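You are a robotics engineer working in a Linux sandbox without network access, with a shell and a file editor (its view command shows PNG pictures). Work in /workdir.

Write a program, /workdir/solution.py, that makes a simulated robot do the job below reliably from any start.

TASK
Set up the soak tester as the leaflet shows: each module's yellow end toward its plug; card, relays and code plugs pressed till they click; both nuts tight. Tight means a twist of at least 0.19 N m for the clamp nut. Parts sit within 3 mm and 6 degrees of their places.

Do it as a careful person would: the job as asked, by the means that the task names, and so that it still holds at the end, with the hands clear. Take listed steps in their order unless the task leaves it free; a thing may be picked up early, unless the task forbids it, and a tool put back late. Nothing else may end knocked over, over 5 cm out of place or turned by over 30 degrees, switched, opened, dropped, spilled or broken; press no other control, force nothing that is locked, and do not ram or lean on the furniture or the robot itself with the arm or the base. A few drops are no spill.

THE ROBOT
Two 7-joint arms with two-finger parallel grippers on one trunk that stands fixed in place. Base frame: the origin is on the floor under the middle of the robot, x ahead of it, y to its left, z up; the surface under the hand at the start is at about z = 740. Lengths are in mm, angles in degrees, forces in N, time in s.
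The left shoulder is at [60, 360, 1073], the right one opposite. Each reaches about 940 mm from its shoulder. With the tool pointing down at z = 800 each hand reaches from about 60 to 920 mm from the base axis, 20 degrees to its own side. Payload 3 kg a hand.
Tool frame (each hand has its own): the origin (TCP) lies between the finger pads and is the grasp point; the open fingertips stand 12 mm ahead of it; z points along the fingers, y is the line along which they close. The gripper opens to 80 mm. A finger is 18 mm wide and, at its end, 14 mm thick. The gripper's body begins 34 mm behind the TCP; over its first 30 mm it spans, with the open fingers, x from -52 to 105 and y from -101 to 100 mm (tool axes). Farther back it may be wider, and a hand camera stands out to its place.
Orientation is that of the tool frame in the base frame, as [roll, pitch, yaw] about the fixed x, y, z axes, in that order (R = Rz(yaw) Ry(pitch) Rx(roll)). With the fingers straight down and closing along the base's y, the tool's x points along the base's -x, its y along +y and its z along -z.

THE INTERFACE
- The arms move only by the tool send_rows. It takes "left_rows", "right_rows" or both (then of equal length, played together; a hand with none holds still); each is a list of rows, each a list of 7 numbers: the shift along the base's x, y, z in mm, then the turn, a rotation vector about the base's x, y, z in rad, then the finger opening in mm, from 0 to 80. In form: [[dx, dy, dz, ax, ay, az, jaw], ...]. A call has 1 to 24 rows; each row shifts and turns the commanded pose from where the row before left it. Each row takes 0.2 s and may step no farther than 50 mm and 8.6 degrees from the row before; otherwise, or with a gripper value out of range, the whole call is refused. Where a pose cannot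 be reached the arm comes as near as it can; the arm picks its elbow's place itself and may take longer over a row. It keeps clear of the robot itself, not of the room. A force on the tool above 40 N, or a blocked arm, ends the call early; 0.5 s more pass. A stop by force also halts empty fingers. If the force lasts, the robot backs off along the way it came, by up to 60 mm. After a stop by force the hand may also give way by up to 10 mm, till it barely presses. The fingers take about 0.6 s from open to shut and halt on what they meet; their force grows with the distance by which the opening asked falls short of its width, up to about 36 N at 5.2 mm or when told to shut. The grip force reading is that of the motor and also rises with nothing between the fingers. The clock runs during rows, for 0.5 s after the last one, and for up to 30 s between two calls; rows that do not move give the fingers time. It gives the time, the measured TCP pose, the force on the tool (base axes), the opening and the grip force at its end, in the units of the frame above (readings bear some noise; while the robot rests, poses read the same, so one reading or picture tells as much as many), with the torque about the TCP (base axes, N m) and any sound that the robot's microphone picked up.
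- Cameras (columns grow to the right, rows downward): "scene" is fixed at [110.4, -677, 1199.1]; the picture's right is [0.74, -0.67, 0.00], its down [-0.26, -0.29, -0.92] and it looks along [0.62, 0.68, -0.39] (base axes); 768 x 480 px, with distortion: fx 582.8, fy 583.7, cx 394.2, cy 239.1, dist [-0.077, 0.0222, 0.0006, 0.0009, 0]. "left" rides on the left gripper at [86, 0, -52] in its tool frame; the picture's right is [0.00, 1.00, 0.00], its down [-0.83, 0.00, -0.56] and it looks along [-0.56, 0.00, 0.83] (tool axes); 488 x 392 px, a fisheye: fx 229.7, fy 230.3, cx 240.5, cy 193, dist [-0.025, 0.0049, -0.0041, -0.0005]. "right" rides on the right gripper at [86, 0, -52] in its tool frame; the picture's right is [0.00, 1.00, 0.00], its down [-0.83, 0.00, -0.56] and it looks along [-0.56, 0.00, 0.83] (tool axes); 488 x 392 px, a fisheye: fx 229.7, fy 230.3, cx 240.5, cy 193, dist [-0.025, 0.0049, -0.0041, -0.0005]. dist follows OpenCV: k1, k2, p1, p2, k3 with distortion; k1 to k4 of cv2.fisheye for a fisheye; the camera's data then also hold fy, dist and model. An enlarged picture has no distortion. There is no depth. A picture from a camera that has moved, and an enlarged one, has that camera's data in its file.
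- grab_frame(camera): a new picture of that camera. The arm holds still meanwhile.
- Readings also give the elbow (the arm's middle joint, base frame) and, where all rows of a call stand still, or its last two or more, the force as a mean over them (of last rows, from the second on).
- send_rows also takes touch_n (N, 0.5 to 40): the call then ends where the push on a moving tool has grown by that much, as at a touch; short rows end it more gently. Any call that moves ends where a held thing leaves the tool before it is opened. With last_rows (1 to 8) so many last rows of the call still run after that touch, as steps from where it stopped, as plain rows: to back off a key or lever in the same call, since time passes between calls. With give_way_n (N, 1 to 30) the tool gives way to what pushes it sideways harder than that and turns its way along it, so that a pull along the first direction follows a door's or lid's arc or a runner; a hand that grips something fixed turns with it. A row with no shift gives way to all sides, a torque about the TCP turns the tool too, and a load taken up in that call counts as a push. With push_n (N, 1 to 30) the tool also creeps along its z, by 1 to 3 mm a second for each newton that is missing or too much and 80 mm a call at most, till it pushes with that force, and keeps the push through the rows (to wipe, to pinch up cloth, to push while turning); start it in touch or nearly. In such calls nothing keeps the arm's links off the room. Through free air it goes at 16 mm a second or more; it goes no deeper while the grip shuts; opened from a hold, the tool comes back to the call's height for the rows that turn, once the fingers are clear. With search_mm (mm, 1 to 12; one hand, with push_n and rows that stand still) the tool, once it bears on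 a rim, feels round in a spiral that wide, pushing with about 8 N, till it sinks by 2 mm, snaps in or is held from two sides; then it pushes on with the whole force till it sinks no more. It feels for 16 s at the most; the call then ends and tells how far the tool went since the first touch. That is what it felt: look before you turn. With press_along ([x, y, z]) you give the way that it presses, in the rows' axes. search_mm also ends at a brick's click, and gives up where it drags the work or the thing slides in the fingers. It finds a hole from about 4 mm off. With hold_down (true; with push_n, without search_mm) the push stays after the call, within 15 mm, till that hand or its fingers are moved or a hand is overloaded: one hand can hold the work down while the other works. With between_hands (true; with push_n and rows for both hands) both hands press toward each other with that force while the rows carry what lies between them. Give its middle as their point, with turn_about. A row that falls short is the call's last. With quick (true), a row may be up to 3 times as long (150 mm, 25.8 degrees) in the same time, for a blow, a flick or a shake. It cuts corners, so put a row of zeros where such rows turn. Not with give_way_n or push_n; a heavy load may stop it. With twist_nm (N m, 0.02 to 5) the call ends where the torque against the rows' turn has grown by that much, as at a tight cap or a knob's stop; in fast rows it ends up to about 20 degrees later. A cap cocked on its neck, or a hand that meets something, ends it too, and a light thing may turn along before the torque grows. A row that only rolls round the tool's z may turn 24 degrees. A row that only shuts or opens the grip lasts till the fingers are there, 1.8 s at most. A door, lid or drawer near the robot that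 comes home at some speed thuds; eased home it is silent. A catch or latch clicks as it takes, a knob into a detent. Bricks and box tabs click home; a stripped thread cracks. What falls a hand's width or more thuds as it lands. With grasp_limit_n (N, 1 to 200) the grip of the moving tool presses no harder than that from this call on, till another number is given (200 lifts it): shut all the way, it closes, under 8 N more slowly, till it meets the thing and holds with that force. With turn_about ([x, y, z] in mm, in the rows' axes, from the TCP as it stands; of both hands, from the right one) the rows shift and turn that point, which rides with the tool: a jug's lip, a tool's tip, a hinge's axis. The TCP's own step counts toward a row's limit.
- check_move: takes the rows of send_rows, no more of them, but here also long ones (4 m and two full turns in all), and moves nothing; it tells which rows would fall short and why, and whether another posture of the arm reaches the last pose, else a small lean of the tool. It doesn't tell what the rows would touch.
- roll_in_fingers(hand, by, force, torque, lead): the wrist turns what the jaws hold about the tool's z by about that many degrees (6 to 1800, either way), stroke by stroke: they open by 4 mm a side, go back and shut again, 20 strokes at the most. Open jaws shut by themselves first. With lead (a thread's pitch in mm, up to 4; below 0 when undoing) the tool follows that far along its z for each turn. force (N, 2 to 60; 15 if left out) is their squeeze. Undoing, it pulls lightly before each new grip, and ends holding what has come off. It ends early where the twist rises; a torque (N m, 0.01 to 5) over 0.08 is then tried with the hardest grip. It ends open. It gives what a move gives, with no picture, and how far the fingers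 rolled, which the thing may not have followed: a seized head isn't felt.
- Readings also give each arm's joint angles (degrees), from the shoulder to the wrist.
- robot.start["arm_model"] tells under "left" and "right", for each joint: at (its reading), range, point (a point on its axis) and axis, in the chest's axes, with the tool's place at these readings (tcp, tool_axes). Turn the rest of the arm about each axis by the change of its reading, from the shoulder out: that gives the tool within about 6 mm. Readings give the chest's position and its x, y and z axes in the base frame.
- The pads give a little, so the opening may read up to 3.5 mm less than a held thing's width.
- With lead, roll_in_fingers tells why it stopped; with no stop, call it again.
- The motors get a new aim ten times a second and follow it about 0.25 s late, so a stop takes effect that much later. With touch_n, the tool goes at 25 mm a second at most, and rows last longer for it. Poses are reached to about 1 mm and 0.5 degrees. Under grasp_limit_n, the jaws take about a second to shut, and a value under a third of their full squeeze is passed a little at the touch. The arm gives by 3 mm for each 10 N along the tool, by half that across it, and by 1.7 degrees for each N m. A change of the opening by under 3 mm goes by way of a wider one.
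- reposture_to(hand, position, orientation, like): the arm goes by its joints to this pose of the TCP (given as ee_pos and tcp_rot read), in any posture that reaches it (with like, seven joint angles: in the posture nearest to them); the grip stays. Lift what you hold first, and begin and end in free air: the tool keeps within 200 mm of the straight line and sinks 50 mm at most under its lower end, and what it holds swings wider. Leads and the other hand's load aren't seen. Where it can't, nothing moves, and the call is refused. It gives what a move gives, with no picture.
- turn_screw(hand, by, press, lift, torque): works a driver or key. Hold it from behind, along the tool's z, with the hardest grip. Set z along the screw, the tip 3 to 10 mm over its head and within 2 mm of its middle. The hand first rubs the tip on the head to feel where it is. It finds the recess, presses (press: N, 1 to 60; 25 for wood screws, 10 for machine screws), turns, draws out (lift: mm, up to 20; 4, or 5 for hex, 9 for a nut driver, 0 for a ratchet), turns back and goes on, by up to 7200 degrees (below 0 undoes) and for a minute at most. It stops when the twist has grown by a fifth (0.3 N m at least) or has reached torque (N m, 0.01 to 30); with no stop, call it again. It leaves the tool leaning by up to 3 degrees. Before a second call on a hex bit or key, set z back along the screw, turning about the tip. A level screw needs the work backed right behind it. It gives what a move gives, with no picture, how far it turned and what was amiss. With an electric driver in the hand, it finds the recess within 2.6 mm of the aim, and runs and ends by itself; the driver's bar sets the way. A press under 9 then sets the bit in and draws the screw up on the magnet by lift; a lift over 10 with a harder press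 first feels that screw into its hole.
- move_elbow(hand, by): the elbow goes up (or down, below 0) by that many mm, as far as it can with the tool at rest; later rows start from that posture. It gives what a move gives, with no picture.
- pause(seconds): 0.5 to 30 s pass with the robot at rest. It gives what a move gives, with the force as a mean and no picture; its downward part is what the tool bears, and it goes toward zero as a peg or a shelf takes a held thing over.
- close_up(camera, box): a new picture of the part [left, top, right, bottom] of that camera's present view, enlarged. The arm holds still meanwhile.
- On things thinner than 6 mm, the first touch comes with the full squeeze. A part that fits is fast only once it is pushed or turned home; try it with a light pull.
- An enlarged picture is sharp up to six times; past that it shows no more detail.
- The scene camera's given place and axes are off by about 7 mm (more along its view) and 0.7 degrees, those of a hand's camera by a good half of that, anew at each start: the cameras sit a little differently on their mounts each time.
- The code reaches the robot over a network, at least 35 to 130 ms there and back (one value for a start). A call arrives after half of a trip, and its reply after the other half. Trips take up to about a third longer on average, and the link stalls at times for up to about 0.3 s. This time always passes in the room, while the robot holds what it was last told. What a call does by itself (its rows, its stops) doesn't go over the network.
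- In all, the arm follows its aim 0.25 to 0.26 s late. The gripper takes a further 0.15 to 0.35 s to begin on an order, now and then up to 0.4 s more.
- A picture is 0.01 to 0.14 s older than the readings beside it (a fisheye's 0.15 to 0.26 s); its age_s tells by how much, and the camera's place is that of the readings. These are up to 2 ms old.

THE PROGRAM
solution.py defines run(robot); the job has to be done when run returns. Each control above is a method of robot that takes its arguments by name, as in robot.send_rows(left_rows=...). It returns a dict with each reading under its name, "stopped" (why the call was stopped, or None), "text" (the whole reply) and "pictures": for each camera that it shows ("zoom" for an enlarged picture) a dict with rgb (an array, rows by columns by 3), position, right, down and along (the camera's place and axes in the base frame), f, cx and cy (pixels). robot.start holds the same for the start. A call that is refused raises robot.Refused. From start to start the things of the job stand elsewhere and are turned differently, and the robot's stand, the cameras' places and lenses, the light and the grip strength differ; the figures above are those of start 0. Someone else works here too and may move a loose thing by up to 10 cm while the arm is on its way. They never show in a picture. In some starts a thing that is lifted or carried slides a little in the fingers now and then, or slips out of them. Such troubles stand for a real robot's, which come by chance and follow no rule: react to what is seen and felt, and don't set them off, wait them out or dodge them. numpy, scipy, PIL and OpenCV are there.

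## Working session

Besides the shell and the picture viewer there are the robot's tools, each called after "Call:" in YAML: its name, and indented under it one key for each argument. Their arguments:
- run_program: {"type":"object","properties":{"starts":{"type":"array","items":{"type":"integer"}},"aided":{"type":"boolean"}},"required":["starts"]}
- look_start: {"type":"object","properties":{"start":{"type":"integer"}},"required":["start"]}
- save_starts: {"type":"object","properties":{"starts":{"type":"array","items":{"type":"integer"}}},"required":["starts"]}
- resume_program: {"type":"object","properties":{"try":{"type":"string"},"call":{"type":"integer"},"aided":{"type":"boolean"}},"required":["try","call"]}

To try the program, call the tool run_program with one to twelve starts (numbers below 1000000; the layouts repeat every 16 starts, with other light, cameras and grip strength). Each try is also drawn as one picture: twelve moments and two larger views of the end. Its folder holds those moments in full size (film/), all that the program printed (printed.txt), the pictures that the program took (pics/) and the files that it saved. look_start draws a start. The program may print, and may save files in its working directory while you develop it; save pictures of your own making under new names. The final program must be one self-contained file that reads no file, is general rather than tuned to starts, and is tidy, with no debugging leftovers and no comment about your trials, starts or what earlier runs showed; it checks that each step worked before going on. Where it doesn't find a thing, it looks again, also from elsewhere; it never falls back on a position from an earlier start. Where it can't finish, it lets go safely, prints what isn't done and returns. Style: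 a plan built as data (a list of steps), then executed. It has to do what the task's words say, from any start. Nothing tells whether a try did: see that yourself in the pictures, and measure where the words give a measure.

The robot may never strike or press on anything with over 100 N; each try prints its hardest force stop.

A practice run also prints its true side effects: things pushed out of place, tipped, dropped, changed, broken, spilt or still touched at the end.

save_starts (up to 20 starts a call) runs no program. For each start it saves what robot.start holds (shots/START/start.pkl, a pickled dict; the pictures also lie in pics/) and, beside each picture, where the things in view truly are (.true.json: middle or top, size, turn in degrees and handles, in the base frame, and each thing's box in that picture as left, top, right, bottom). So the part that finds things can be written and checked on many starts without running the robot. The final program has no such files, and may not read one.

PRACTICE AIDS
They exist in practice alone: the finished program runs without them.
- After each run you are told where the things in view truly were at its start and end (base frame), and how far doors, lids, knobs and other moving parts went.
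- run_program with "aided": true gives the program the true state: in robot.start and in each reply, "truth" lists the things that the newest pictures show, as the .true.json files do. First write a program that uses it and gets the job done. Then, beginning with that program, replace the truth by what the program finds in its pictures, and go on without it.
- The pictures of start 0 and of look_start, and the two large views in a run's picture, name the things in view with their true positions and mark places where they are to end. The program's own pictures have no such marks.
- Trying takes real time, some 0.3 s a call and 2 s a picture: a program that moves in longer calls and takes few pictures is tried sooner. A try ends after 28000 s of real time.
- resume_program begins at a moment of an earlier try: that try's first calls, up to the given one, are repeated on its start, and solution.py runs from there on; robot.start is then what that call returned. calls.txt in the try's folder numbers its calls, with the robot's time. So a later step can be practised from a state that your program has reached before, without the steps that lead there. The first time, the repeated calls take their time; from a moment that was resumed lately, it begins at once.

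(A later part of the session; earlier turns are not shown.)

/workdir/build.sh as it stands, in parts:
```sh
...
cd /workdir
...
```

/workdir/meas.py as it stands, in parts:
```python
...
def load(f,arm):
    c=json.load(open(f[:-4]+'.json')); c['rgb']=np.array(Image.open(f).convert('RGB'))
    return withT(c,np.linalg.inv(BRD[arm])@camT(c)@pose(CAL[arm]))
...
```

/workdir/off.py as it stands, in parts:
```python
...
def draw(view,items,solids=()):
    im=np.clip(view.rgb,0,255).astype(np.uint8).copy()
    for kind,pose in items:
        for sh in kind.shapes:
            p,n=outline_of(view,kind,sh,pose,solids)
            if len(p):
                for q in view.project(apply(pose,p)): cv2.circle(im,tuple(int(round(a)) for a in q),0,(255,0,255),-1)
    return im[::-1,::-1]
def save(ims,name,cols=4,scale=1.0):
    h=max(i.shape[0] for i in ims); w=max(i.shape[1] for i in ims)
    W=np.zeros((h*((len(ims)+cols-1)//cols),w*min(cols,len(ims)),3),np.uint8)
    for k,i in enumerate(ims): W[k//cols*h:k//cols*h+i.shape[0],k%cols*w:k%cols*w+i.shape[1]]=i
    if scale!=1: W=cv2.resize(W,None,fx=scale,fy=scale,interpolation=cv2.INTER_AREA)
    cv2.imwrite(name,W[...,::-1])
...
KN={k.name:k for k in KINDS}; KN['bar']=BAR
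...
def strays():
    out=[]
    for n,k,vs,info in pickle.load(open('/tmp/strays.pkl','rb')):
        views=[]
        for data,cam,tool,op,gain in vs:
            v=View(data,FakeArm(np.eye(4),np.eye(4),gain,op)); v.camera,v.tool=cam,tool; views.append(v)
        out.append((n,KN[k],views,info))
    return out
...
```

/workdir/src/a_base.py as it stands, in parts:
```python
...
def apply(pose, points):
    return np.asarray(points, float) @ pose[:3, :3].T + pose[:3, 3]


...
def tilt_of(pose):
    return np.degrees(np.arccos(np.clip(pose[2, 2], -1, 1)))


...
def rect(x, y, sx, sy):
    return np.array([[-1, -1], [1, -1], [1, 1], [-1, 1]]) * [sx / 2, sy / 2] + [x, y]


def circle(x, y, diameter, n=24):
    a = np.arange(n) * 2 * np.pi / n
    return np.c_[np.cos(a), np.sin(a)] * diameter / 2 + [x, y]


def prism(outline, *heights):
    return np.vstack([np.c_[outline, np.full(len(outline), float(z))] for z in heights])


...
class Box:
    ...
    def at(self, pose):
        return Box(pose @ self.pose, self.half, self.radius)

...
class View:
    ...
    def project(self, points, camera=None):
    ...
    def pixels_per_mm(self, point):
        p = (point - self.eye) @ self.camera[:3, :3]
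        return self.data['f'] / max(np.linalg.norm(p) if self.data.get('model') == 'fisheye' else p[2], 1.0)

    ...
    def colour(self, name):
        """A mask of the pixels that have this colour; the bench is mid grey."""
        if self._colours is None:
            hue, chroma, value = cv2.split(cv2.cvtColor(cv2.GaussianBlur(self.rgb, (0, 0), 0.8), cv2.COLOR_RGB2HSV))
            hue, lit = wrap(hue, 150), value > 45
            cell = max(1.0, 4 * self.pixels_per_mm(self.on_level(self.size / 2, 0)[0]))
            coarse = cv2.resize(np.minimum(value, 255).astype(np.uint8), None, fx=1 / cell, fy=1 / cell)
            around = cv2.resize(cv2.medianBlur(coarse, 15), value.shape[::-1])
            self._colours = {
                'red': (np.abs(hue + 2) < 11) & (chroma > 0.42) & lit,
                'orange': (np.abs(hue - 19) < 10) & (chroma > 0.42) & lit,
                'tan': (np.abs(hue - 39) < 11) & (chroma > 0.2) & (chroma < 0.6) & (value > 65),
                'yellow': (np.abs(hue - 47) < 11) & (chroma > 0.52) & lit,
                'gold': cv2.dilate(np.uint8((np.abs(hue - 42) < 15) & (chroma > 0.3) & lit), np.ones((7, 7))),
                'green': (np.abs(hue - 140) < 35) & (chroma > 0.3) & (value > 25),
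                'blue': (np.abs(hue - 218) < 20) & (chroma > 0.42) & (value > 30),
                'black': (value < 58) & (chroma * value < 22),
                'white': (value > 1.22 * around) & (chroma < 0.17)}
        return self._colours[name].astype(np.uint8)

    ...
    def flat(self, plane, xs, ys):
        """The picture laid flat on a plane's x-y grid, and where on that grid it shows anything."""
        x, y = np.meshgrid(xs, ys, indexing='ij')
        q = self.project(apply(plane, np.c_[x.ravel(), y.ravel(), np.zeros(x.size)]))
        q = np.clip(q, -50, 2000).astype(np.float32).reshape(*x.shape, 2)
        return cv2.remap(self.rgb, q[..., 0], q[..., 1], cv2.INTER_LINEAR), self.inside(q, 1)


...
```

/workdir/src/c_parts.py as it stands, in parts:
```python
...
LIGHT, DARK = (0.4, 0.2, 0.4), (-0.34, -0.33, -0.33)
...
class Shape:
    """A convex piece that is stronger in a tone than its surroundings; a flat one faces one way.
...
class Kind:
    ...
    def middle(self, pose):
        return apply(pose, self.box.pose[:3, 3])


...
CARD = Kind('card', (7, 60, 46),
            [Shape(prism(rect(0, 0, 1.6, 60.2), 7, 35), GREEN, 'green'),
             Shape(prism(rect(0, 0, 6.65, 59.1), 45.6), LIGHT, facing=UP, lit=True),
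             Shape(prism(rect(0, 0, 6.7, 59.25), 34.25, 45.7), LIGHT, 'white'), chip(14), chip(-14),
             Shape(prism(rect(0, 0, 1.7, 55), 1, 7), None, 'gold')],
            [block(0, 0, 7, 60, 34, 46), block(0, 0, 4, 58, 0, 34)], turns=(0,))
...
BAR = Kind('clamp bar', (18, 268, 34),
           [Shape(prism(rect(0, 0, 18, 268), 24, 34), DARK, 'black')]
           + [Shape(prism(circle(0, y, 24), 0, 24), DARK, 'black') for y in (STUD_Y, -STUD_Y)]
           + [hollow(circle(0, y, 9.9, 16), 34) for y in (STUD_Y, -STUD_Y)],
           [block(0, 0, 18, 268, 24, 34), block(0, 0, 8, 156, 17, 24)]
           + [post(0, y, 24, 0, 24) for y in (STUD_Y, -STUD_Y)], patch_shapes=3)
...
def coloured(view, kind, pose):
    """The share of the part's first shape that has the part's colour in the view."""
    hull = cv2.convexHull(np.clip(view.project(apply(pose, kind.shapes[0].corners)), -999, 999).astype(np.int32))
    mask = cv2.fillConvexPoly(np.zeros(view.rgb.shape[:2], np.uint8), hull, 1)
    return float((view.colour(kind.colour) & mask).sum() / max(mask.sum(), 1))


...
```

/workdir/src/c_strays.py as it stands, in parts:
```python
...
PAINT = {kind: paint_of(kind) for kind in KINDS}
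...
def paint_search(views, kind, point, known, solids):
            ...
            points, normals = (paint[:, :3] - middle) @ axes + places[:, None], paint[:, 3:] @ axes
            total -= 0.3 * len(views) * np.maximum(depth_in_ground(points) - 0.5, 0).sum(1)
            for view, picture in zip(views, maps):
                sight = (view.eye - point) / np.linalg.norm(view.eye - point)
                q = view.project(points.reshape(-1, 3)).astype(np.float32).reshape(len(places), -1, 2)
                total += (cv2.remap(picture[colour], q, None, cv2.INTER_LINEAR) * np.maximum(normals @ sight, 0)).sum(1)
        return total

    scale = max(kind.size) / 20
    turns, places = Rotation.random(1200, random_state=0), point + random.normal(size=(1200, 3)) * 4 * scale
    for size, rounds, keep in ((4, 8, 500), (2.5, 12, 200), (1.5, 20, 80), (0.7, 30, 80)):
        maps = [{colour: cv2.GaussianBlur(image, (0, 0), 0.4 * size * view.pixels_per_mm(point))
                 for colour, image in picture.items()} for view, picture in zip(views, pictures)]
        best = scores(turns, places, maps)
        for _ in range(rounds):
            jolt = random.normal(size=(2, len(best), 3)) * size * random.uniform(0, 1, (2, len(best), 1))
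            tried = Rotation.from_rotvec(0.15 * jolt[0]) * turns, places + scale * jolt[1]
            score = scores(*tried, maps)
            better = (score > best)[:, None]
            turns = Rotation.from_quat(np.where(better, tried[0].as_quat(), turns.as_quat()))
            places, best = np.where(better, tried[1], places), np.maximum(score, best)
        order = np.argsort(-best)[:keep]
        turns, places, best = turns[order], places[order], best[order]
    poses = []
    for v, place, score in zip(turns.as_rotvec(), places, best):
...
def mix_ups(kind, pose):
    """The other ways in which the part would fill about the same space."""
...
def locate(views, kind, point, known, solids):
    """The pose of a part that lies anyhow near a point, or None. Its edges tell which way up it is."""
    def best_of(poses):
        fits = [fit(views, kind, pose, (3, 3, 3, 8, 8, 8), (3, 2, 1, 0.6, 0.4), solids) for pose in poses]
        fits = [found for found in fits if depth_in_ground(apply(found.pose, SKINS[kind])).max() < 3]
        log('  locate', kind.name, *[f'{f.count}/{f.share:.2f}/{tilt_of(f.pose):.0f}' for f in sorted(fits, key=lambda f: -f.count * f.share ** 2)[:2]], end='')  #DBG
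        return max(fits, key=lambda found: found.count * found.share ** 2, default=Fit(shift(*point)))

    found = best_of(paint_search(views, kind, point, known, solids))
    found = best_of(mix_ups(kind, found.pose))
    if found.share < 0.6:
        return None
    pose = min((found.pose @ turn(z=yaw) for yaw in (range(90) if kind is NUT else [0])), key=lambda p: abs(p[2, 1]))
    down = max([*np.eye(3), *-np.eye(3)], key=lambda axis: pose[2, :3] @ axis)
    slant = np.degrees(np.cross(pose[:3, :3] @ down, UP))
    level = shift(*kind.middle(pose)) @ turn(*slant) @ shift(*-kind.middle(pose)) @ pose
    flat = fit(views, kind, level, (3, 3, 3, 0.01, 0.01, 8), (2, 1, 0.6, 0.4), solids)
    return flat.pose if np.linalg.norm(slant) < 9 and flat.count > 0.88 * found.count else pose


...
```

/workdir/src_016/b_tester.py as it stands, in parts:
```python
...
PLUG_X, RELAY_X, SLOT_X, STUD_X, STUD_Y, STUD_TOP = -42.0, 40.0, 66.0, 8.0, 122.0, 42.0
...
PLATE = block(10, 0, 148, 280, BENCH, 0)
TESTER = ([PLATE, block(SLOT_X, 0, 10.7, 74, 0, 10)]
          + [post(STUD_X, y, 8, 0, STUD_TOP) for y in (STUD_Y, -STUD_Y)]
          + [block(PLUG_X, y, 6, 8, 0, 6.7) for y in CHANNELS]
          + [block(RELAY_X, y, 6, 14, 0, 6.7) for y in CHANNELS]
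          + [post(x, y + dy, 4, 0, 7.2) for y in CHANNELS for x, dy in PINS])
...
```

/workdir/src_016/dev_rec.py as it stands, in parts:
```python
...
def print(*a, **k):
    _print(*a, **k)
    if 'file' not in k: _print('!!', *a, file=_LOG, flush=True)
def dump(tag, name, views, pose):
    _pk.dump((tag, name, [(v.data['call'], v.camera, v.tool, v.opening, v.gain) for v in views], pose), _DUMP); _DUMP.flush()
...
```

```bash
cd /workdir && python - <<'E'
p='src/c_strays.py'; s=open(p).read()
s=s.replace("""    scale = max(kind.size) / 20
    turns, places = Rotation.random(1200, random_state=0), point + random.normal(size=(1200, 3)) * 4 * scale
""","""    strides = np.maximum(np.array(kind.size) / 20, 0.8)
    twists = np.minimum(0.3 / np.maximum(np.roll(strides, 1), np.roll(strides, 2)), 0.15)
    turns = Rotation.random(1200, random_state=0)
    if kind is BAR:
        turns = Rotation.from_euler('yxz', random.normal(size=(1200, 3)) * [40, 6, 180], degrees=True)
    places = point + turns.apply(random.normal(size=(1200, 3)) * 4 * strides)
""")
s=s.replace("tried = Rotation.from_rotvec(0.15 * jolt[0]) * turns, places + scale * jolt[1]","tried = turns * Rotation.from_rotvec(twists * jolt[0]), places + turns.apply(strides * jolt[1])")
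s=s.replace("if np.linalg.norm(slant) < 9 and flat.count > 0.88 * found.count else pose","if np.linalg.norm(slant) < 9 and flat.count > 0.88 * found.count and kind is not CARD else pose")
s=s.replace("(3, 2, 1, 0.6, 0.4), solids) for pose in poses]","(4, 2, 1, 0.6, 0.4), solids) for pose in poses]")
open(p,'w').write(s)
E
cat > t.py <<'E'
from off import *
import off,collections,sys
S=strays(); out=pickle.load(open('/tmp/located.pkl','rb')); rng=np.random.default_rng(1); ims=[]
if len(sys.argv)==1: off.log=lambda *a,**k:None
for i in [int(a) for a in sys.argv[1:]] or range(len(S)):
    n,kind,views,(c,t,kn)=S[i]
    parts=[(KN[a],p) for a,p in kn]
    solids=TESTER+[b.at(p) for k,p in parts for b in k.solids]
    known=collections.defaultdict(list,black=TESTER[1:],green=[PLATE])
    for k,p in parts:
        for col in PAINT[k]: known[col]=known[col]+[k.box.at(p)]
    f=locate(views,kind,c+rng.normal(size=3)*6,known,solids)
    out[i]=(kind.name,f,kn)
    ims+=[cv2.resize(draw(v,[(kind,f)]*(f is not None),solids),(300,300),interpolation=cv2.INTER_AREA) for v in views]
    if f is None: print(i,kind.name,'NONE'); continue
    err=kind.middle(f)-c
    if np.linalg.norm(err)>2.6 or abs(tilt_of(f)-t['tilt'])>1.2 or len(sys.argv)>1: print(i,kind.name,err.round(1),round(tilt_of(f)),t['tilt'])
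pickle.dump(out,open('/tmp/located.pkl','wb')); save(ims[:20],'/tmp/a.png')
E
time python t.py 8 27 33 42 50
```

```text
  locate clamp bar 561/0.70/1 560/0.70/1  locate clamp bar 557/0.69/1 302/0.46/1728 clamp bar [-0.7 -0.8 -0.2] 0 0
  locate clamp bar 46/0.12/46 37/0.09/44  locate clamp bar 52/0.14/43 23/0.08/13827 clamp bar NONE
  locate clamp bar  locate clamp bar 480/0.68/166 171/0.20/433 clamp bar [-1.4  0.2 22.5] 166 0
  locate clamp bar 67/0.13/1 57/0.13/92  locate clamp bar 74/0.19/179 70/0.14/242 clamp bar NONE
  locate clamp bar 53/0.11/87 37/0.10/93  locate clamp bar 53/0.12/85 37/0.11/9250 clamp bar NONE
real	0m44.256s
user	0m47.886s
sys	0m5.140s
```

View /tmp/a.png

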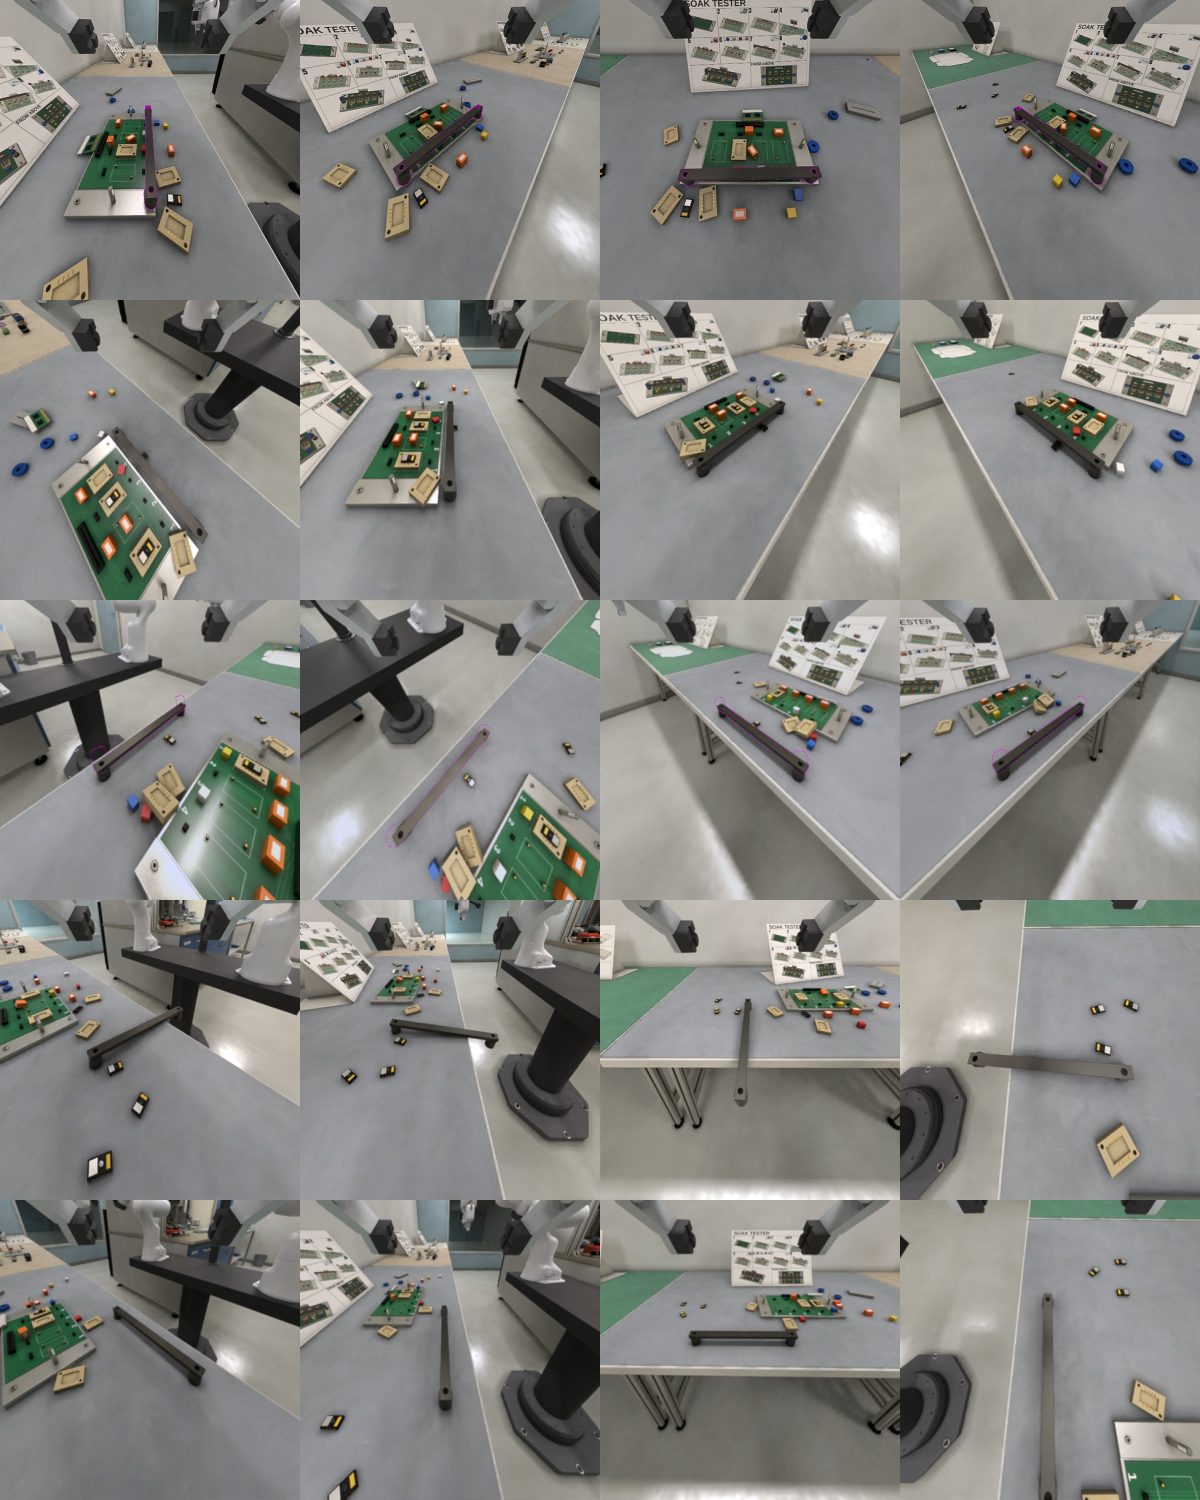

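```bash
cd /workdir && python - <<'E'
p='src/a_base.py'; s=open(p).read()
s=s.replace("""                'white': (value""","""                'dark': (value < 88) & (chroma * value < 22),
                'white': (value""")
open(p,'w').write(s)
p='src/c_parts.py'; s=open(p).read()
s=s.replace("""           [Shape(prism(rect(0, 0, 18, 268), 24, 34), DARK, 'black')]
           + [Shape(prism(circle(0, y, 24), 0, 24), DARK, 'black') for y in (STUD_Y, -STUD_Y)]
""","""           [Shape(prism(circle(0, y, 24), 0, 24), DARK, 'black') for y in (STUD_Y, -STUD_Y)]
           + [Shape(prism(rect(0, 0, 18, 268), 24, 34), DARK, 'dark')]
""")
s=s.replace('''    """The share of the part's first shape that has the part's colour in the view."""
    hull = cv2.convexHull(np.clip(view.project(apply(pose, kind.shapes[0].corners)), -999, 999).astype(np.int32))''','''    """The share of the part's patch that has the part's colour in the view."""
    hull = cv2.convexHull(np.clip(view.project(apply(pose, kind.patch)), -999, 999).astype(np.int32))''')
open(p,'w').write(s)
p='src/c_strays.py'; s=open(p).read()
s=s.replace("    found = best_of(mix_ups(kind, found.pose))\n    if found.share < 0.6:","    found = best_of(mix_ups(kind, found.pose))\n    if found.share < 0.55:")
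s=s.replace("[40, 6, 180]","[15, 5, 180]")
s=s.replace("0.4 * size * view.pixels_per_mm(point))","0.4 * size * max(view.pixels_per_mm(point), 3))")
open(p,'w').write(s)
E
time python t.py 8 27 33 42 50
```

```text
  locate clamp bar 563/0.69/2 560/0.69/1  locate clamp bar 558/0.69/1 302/0.46/1728 clamp bar [-0.7 -0.8 -0.2] 0 0
  locate clamp bar 554/0.76/0 550/0.75/1  locate clamp bar 548/0.75/0 288/0.64/17827 clamp bar [ 0.2  0.2 -1. ] 0 0
  locate clamp bar 683/0.90/3 372/0.50/108  locate clamp bar 668/0.90/9 356/0.71/18033 clamp bar [ 3.4  0.1 -1. ] 9 0
  locate clamp bar 231/0.40/96 218/0.33/90  locate clamp bar 249/0.42/9742 clamp bar NONE
  locate clamp bar 604/0.91/6 581/0.88/0  locate clamp bar 597/0.91/550 clamp bar [ 0.3 -0.1 -1.7] 0 0
real	0m49.018s
user	0m51.696s
sys	0m4.941s
```

```bash
cd /workdir && ls && wc -l src/*.py && cat build.sh && cat src/a_base.py
```

```text
build.sh
bundle.py
cal0res.pkl
lg
lib0.py
meas.py
mk_strays.py
mont.py
off.py
pics
resume.py
runs
shots
solution.py
src
src_016
start0
t.py
t2.py
vis0.py
   427 src/a_base.py
   175 src/b_tester.py
   266 src/c_parts.py
   143 src/c_strays.py
   300 src/d_plan.py
    70 src/dev_drop.py
    22 src/dev_reach.py
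    50 src/dev_rec.py
    24 src/dev_run.py
    20 src/dev_run1.py
   515 src/e_cell.py
   187 src/e_exp.py
   387 src/old_a_base.py
  2586 total
#!/bin/bash
cd /workdir
if [ "$1" = final ]; then cat src/a_base.py src/b_tester.py src/c_parts.py src/c_strays.py src/d_plan.py src/e_cell.py | grep -v '#DBG' > solution.py
else cat src/a_base.py src/dev_rec.py src/b_tester.py src/c_parts.py src/c_strays.py src/d_plan.py src/e_cell.py src/${MAIN:-dev_run}.py > solution.py; fi
sed -i "s/^SKIP = 0/SKIP = ${SKIP:-0}/" solution.py
python -m pyflakes solution.py 2>/dev/null; mkdir -p /tmp/chk; cd /tmp/chk; python -c "import sys; sys.path.insert(0,'/workdir'); sys.dont_write_bytecode=True; import solution"
"""Sets up the soak tester: sockets, modules, card, relays, code plugs, clamp bar and nuts.

Lengths are in mm and angles in degrees; poses are 4 x 4 matrices. Once an arm has found the tester
it works in the tester's frame: on the circuit board, in the middle of the row of sockets, with x
toward the card slot and y to the left. A part's frame lies in the middle of its underside and is
parallel to the tester's when the part is seated.
"""
from dataclasses import dataclass, replace
from functools import cache
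from itertools import combinations, islice, product

import cv2
import numpy as np
from scipy.ndimage import gaussian_filter1d
from scipy.optimize import least_squares
from scipy.spatial import ConvexHull
from scipy.spatial.transform import Rotation


class Trouble(Exception):
    """A step went wrong in a way that another attempt may mend."""


# ---------------------------------------------------------------- geometry

def shift(x=0.0, y=0.0, z=0.0):
    pose = np.eye(4)
    pose[:3, 3] = x, y, z
    return pose


def turn(x=0.0, y=0.0, z=0.0):
    """The pose for a rotation vector in degrees."""
    pose = np.eye(4)
    pose[:3, :3] = cv2.Rodrigues(np.radians([x, y, z]))[0]
    return pose


def nudge(v):
    return shift(*v[:3]) @ turn(*v[3:6])


def inverse(pose):
    return np.linalg.inv(pose)


def apply(pose, points):
    return np.asarray(points, float) @ pose[:3, :3].T + pose[:3, 3]


def turn_of(pose):
    return np.degrees(Rotation.from_matrix(pose[:3, :3]).as_rotvec())


def wrap(angle, middle=0.0, period=360.0):
    return (angle - middle + period / 2) % period - period / 2 + middle


def yaw_of(pose):
    return np.degrees(np.arctan2(pose[1, 0] - pose[0, 1], pose[0, 0] + pose[1, 1]))


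def tilt_of(pose):
    return np.degrees(np.arccos(np.clip(pose[2, 2], -1, 1)))


def gap(a, b):
    return np.linalg.norm(a[:3, 3] - b[:3, 3])


def angle_between(a, b):
    return np.linalg.norm(turn_of(inverse(a) @ b))


def rect(x, y, sx, sy):
    return np.array([[-1, -1], [1, -1], [1, 1], [-1, 1]]) * [sx / 2, sy / 2] + [x, y]


def circle(x, y, diameter, n=24):
    a = np.arange(n) * 2 * np.pi / n
    return np.c_[np.cos(a), np.sin(a)] * diameter / 2 + [x, y]


def prism(outline, *heights):
    return np.vstack([np.c_[outline, np.full(len(outline), float(z))] for z in heights])


@dataclass
class Box:
    """A solid block; its upright edges may be rounded."""
    pose: np.ndarray
    half: np.ndarray
    radius: float = 0.0

    def at(self, pose):
        return Box(pose @ self.pose, self.half, self.radius)

    def corners(self):
        return apply(self.pose, np.array(list(product((-1, 1), repeat=3))) * self.half)

    def local(self, points):
        return (points - self.pose[:3, 3]) @ self.pose[:3, :3]

    def distance(self, points):
        """How far each point is outside the block; below zero within it."""
        q = np.abs(self.local(points)) - self.half + [self.radius, self.radius, 0]
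        across = np.hypot(*np.maximum(q[:, :2], 0).T) + np.minimum(q[:, :2].max(1), 0) - self.radius
        return np.hypot(np.maximum(across, 0), np.maximum(q[:, 2], 0)) + np.minimum(np.maximum(across, q[:, 2]), 0)

    def entry(self, eye, points, grow):
        """Where each ray from the eye enters the block, as a share of the way to its point."""
        start = self.local(eye)
        way = self.local(points) - start + 1e-9
        half = np.maximum(self.half + grow - np.array([0.2, 0.2, 0]) * self.radius, 0.1)
        a, b = (-half - start) / way, (half - start) / way
        near, far = np.minimum(a, b).max(1), np.maximum(a, b).min(1)
        return np.where((near < far) & (near > 0), near, np.inf)


def block(x, y, sx, sy, low, high):
    return Box(shift(x, y, (low + high) / 2), np.array([sx, sy, high - low]) / 2)


def post(x, y, diameter, low, high):
    return Box(shift(x, y, (low + high) / 2), np.array([diameter, diameter, high - low]) / 2, diameter / 2)


# ---------------------------------------------------------------- the hand

DOWN = np.diag([-1.0, 1.0, -1.0, 1.0])
MOUNT = np.array([[0, -0.82667, -0.56269, 86.3], [1, 0, 0, 0], [0, -0.56269, 0.82667, -51.5], [0, 0, 0, 1]])
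TIP = 12.0
PALM = [block(0, 0, 42, 204, -120, -34), block(-41.5, 0, 23, 36, -82, -44), block(93, 0, 38, 36, -84, -46)]
WRIST = post(0, 0, 100, -210, -115)
POSTURE = (0, -16, 0, 144, 0, 52, 0)


def tool_pose(position, yaw=0.0, lean=0.0):
    """Fingers down, turned by yaw; a positive lean swings them away from the camera's side."""
    return shift(*position) @ turn(z=yaw) @ turn(y=-lean) @ DOWN


def fingers(opening):
    """The blocks of both fingers in the tool's frame: the pad, and the shank that slants outward."""
    steps = ((18, 0, 14.5, -6, TIP), (21, 0, 20, -16, -6), (21, 4, 26.5, -34, -16))
    return [block(0, side * (opening + inner + outer) / 2, width, outer - inner, low, high)
            for side in (-1, 1) for width, inner, outer, low, high in steps]


# ---------------------------------------------------------------- pictures

class View:
    """A picture, with the poses of its camera and of the hand that carries it."""

    def __init__(self, picture, arm):
        self.data = picture
        self.gain = arm.gain  #DBG
        self.rgb = np.asarray(picture['rgb'], np.float32) * np.asarray(arm.gain, np.float32)
        u, _, vt = np.linalg.svd(np.stack([picture['right'], picture['down'], picture['along']], 1))
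        given = shift(*picture['position'])
        given[:3, :3] = u @ vt
        self.given = inverse(arm.frame) @ given
        self.camera = self.given @ arm.correction
        self.tool = self.given @ inverse(MOUNT)
        self.opening = float(arm.reading('width'))
        self.size = np.array(self.rgb.shape[1::-1])
        self._tones, self._colours = {}, None

    @property
    def eye(self):
        return self.camera[:3, 3]

    def project(self, points, camera=None):
        camera = self.camera if camera is None else camera
        p = (np.atleast_2d(points) - camera[:3, 3]) @ camera[:3, :3]
        d = self.data
        if d.get('model') == 'fisheye':
            r = np.maximum(np.hypot(p[:, 0], p[:, 1]), 1e-9)
            t = np.minimum(np.arctan2(r, p[:, 2]), 1.5)
            scale = t * np.polyval([*d['dist'][::-1], 1], t * t) / r
        else:
            scale = 1 / np.maximum(p[:, 2], 1.0)
        return p[:, :2] * scale[:, None] * [d['f'], d.get('fy', d['f'])] + [d['cx'], d['cy']]

    def on_level(self, pixels, z):
        """The points at height z that these pixels show."""
        d = self.data
        q = (np.atleast_2d(pixels) - [d['cx'], d['cy']]) / [d['f'], d.get('fy', d['f'])]
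        if d.get('model') == 'fisheye':
            t = r = np.maximum(np.hypot(*q.T), 1e-9)
            for _ in range(4):
                t = r / np.polyval([*d['dist'][::-1], 1], t * t)
            q = q * (np.tan(np.minimum(t, 1.5)) / r)[:, None]
        rays = np.c_[q, np.ones(len(q))] @ self.camera[:3, :3].T
        return self.eye + rays * ((z - self.eye[2]) / np.minimum(rays[:, 2], -1e-3))[:, None]

    def inside(self, pixels, margin=0.0):
        return np.all((pixels >= margin) & (pixels <= self.size - 1 - margin), axis=-1)

    def pixels_per_mm(self, point):
        p = (point - self.eye) @ self.camera[:3, :3]
        return self.data['f'] / max(np.linalg.norm(p) if self.data.get('model') == 'fisheye' else p[2], 1.0)

    def hand(self):
        return [box.at(self.tool) for box in fingers(self.opening) + PALM[:1]]

    def tone(self, weights):
        if weights not in self._tones:
            self._tones[weights] = self.rgb @ np.array(weights, np.float32)
        return self._tones[weights]

    def colour(self, name):
        """A mask of the pixels that have this colour; the bench is mid grey."""
        if self._colours is None:
            hue, chroma, value = cv2.split(cv2.cvtColor(cv2.GaussianBlur(self.rgb, (0, 0), 0.8), cv2.COLOR_RGB2HSV))
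            hue, lit = wrap(hue, 150), value > 45
            cell = max(1.0, 4 * self.pixels_per_mm(self.on_level(self.size / 2, 0)[0]))
            coarse = cv2.resize(np.minimum(value, 255).astype(np.uint8), None, fx=1 / cell, fy=1 / cell)
            around = cv2.resize(cv2.medianBlur(coarse, 15), value.shape[::-1])
            self._colours = {
                'red': (np.abs(hue + 2) < 11) & (chroma > 0.42) & lit,
                'orange': (np.abs(hue - 19) < 10) & (chroma > 0.42) & lit,
                'tan': (np.abs(hue - 39) < 11) & (chroma > 0.2) & (chroma < 0.6) & (value > 65),
                'yellow': (np.abs(hue - 47) < 11) & (chroma > 0.52) & lit,
                'gold': cv2.dilate(np.uint8((np.abs(hue - 42) < 15) & (chroma > 0.3) & lit), np.ones((7, 7))),
                'green': (np.abs(hue - 140) < 35) & (chroma > 0.3) & (value > 25),
                'blue': (np.abs(hue - 218) < 20) & (chroma > 0.42) & (value > 30),
                'black': (value < 58) & (chroma * value < 22),
                'dark': (value < 88) & (chroma * value < 22),
                'white': (value > 1.22 * around) & (chroma < 0.17)}
        return self._colours[name].astype(np.uint8)

    def covered(self, boxes):
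        """A mask of the pixels that these blocks cover."""
        mask = np.zeros(self.rgb.shape[:2], np.uint8)
        for box in boxes:
            corners = box.corners()
            if ((corners - self.eye) @ self.camera[:3, 2]).max() > 20:
                cv2.fillConvexPoly(mask, cv2.convexHull(np.clip(self.project(corners), -9999, 9999).astype(np.int32)), 1)
        return mask

    def profiles(self, weights, pixels, normals, offsets, half_width=2.0):
        """The tone along each normal, averaged over a short stretch of the edge."""
        along = normals[:, ::-1] * [-1, 1]
        side = np.linspace(-half_width, half_width, 5)
        q = (pixels[:, None, None] + normals[:, None, None] * offsets[:, None, None]
             + along[:, None, None] * side[:, None]).astype(np.float32).reshape(len(pixels), -1, 2)
        values = cv2.remap(self.tone(weights), q[..., 0], q[..., 1], cv2.INTER_LINEAR,
                           borderMode=cv2.BORDER_REPLICATE)
        return values.reshape(len(pixels), len(offsets), -1).mean(2)

    def flat(self, plane, xs, ys):
        """The picture laid flat on a plane's x-y grid, and where on that grid it shows anything."""
        x, y = np.meshgrid(xs, ys, indexing='ij')
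        q = self.project(apply(plane, np.c_[x.ravel(), y.ravel(), np.zeros(x.size)]))
        q = np.clip(q, -50, 2000).astype(np.float32).reshape(*x.shape, 2)
        return cv2.remap(self.rgb, q[..., 0], q[..., 1], cv2.INTER_LINEAR), self.inside(q, 1)


def peaks(response, offsets):
    """For each row: the offset of the highest value, that value, and whether it is a true peak."""
    rows = np.arange(len(response))
    i = np.clip(response.argmax(1), 1, len(offsets) - 2)
    a, b, c = response[rows, i - 1], response[rows, i], response[rows, i + 1]
    true = (b >= a) & (b >= c)
    part = np.where(true, (a - c) / (2 * (a - 2 * b + c) - 1e-9), 0)
    return offsets[i] + part * (offsets[1] - offsets[0]), b, true


# ---------------------------------------------------------------- arms

SCATTER = 0.3


class Arm:
    """One arm with its gripper and camera. Its poses are those that its camera's data give.

    Rows are steps from the commanded pose, which no reading tells: the aim is the estimate of it,
    and the doubt that estimate's variance. The tool comes to rest within SCATTER of it.
    """

    def __init__(self, robot, name):
        self.robot, self.name = robot, name
        self.side = 1 if name == 'left' else -1
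        self.frame, self.correction, self.gain = np.eye(4), np.eye(4), np.ones(3)
        self.shoulder = np.array([60.0, 360.0 * self.side, 1073.0])
        self.reply = robot.start
        self.jaw, self.overhang, self.heard = 80.0, 0.0, ''
        self.bias, self.bias_count = np.zeros(3), 0
        self.first_picture = robot.start['pictures'][name]
        self.view_of(self.first_picture)
        self.aim, self.doubt = self.pose, SCATTER ** 2

    def work_in(self, frame):
        """From now on poses are taken in this frame."""
        self.frame, self.aim = self.frame @ frame, inverse(frame) @ self.aim
        self.shoulder = apply(inverse(frame), self.shoulder)

    def reading(self, what):
        return np.array(self.reply[f'{self.name}_{what}'], float)

    @property
    def pose(self):
        pose = shift(*(self.reading('ee_pos') + self.bias))
        pose[:3, :3] = Rotation.from_euler('xyz', self.reading('tcp_rot'), degrees=True).as_matrix()
        return inverse(self.frame) @ pose

    def view_of(self, picture):
        view = View(picture, self)
        self.bias_count = min(self.bias_count + 1, 12)
        self.bias = self.bias + self.frame[:3, :3] @ (view.tool - self.pose)[:3, 3] / self.bias_count
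        return view

    def picture(self):
        return self.view_of(self.robot.grab_frame(camera=self.name)['pictures'][self.name])

    def lens(self, tool):
        """A stand-in view with this camera's lens, for telling where things will show."""
        view = View(self.first_picture, self)
        view.tool, view.camera = tool, tool @ MOUNT @ self.correction
        return view

    def close_up(self, points, margin=8.0):
        """An enlarged picture of these points."""
        lens = self.lens(self.pose)
        q = np.clip(lens.project(points), 0, lens.size)
        half = int(np.clip(np.ptp(q, axis=0).max() / 2 + margin, 41, 150))
        middle = np.clip((q.min(0) + q.max(0)) // 2, half, lens.size - half)
        box = [int(v) for v in (*(middle - half), *(middle + half))]
        return self.view_of(self.robot.close_up(camera=self.name, box=box)['pictures']['zoom'])

    def stretch(self, pose):
        """How far the wrist is from the shoulder at a pose, and the last joint's angle there."""
        x, y, z = (self.shoulder - pose[:3, 3]) @ pose[:3, :3]
        return np.hypot(z + 207, np.hypot(x, y) - 88), wrap(self.side * np.degrees(np.arctan2(y, x)), -45)

    def reaches(self, pose, limit=709.0):
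        length, joint = self.stretch(pose)
        return length < limit and -185 < joint < 105

    def twisted(self):
        """Whether the elbow has worked its way far round."""
        return np.abs(self.reading('joint angles')[[0, 2]]).max() > 70

    def stroke(self, pose):
        """The turns about the vertical, from a pose, that make up the wrist's longest clockwise stroke."""
        middle = -58 * self.side - yaw_of(pose @ DOWN)
        return middle + np.linspace(125, -125, 22)

    def between(self, a, b, fractions):
        """Poses on the way from a to b; the wrist turns the way round that its range allows."""
        yaws = [wrap(yaw_of(p @ DOWN), -50 * self.side) for p in (a, b)]
        tilts = [turn_of(p @ DOWN @ turn(z=-yaw)) for p, yaw in zip((a, b), yaws)]
        ends = np.c_[[a[:3, 3], b[:3, 3]], tilts, yaws]
        return [shift(*v[:3]) @ turn(*v[3:6]) @ turn(z=v[6]) @ DOWN
                for v in (ends[0] + (ends[1] - ends[0]) * f for f in fractions)]

    def path(self, goals, step):
        """Poses through the goals in turn, with a soft start and stop on the longer legs."""
        poses, start = [], self.aim
        for goal in goals:
            way = self.between(start, goal, np.linspace(0, 1, 5))
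            angle = sum(angle_between(p, q) for p, q in zip(way, way[1:]))
            n = int(np.ceil(max(gap(start, goal) / step, angle / 7.5, 1)))
            sizes = np.r_[0.4, np.ones(n), 0.4] if step > 10 and n > 1 else np.ones(n)
            poses += self.between(start, goal, np.cumsum(sizes) / sizes.sum())
            start = goal
        return poses

    def command(self, name, **arguments):
        try:
            self.reply = getattr(self.robot, name)(**arguments)
        except self.robot.Refused as refusal:
            raise Trouble(f'a move was refused: {refusal}') from None
        self.heard += str(self.reply.get('heard', ''))

    def restart(self):
        """After a stop the robot goes on from where the tool stands."""
        self.aim, self.doubt = self.pose, SCATTER ** 2

    def play(self, poses, **options):
        """Sends the poses as rows. Returns why they were stopped, or None."""
        axes = self.frame[:3, :3]
        for first in range(0, len(poses), 24):
            batch = poses[first:first + 24]
            rows = [np.r_[axes @ (b - a)[:3, 3], axes @ np.radians(turn_of(b @ inverse(a))), self.jaw]
                    for a, b in zip([self.aim, *batch], batch)]
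            self.command('send_rows', **{f'{self.name}_rows': (np.round(rows, 6) + 0.0).tolist()}, **options)
            self.aim = batch[-1]
            if self.reply['stopped'] or 'out of reach' in self.reply['text']:
                self.restart()
                return self.reply['stopped'] or 'out of reach'
        return None

    def move(self, *goals, step=40.0, jaw=None, **options):
        """Goes through free air and comes to rest; the readings then refine the aim."""
        self.jaw = self.jaw if jaw is None else float(np.clip(jaw, 0, 80))
        self.doubt += 0.005 + 0.3 * min(gap(self.aim, goals[-1]) / 200, 1)
        poses = self.path(goals, step)
        stopped = self.play(poses + poses[-1:] * 2, **options)
        if stopped:
            raise Trouble(f'the {self.name} arm was stopped: {stopped}')
        if np.linalg.norm(self.reading('wrist_force')) < 4:
            share = self.doubt / (self.doubt + SCATTER ** 2) if gap(self.aim, self.pose) < 2 else 1
            self.aim, self.doubt = self.between(self.aim, self.pose, [share])[0], share * SCATTER ** 2

    def feel(self, depth, force, step=1.0):
        """Goes straight down by depth or until the push has grown by force, and eases the push.

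        Tells whether it met something.
        """
        start, doubt = self.aim, self.doubt
        n = int(np.ceil(max(depth, step) / step))
        stopped = self.play([shift(z=-depth * (k + 1) / n) @ start for k in range(n)], touch_n=force)
        if stopped and 'as much as was asked' not in stopped:
            raise Trouble(f'the {self.name} arm was stopped: {stopped}')
        here = shift(z=self.pose[2, 3] - start[2, 3]) @ start
        if stopped:
            self.aim, self.doubt = here, doubt
        elif here[2, 3] > self.aim[2, 3] + 1.2:
            self.play([here, here])
        return self.aim is here

    def set_jaw(self, opening):
        self.jaw = float(np.clip(opening, 0, 80))
        self.play([self.aim] * 5)
        return float(self.reading('width'))
```

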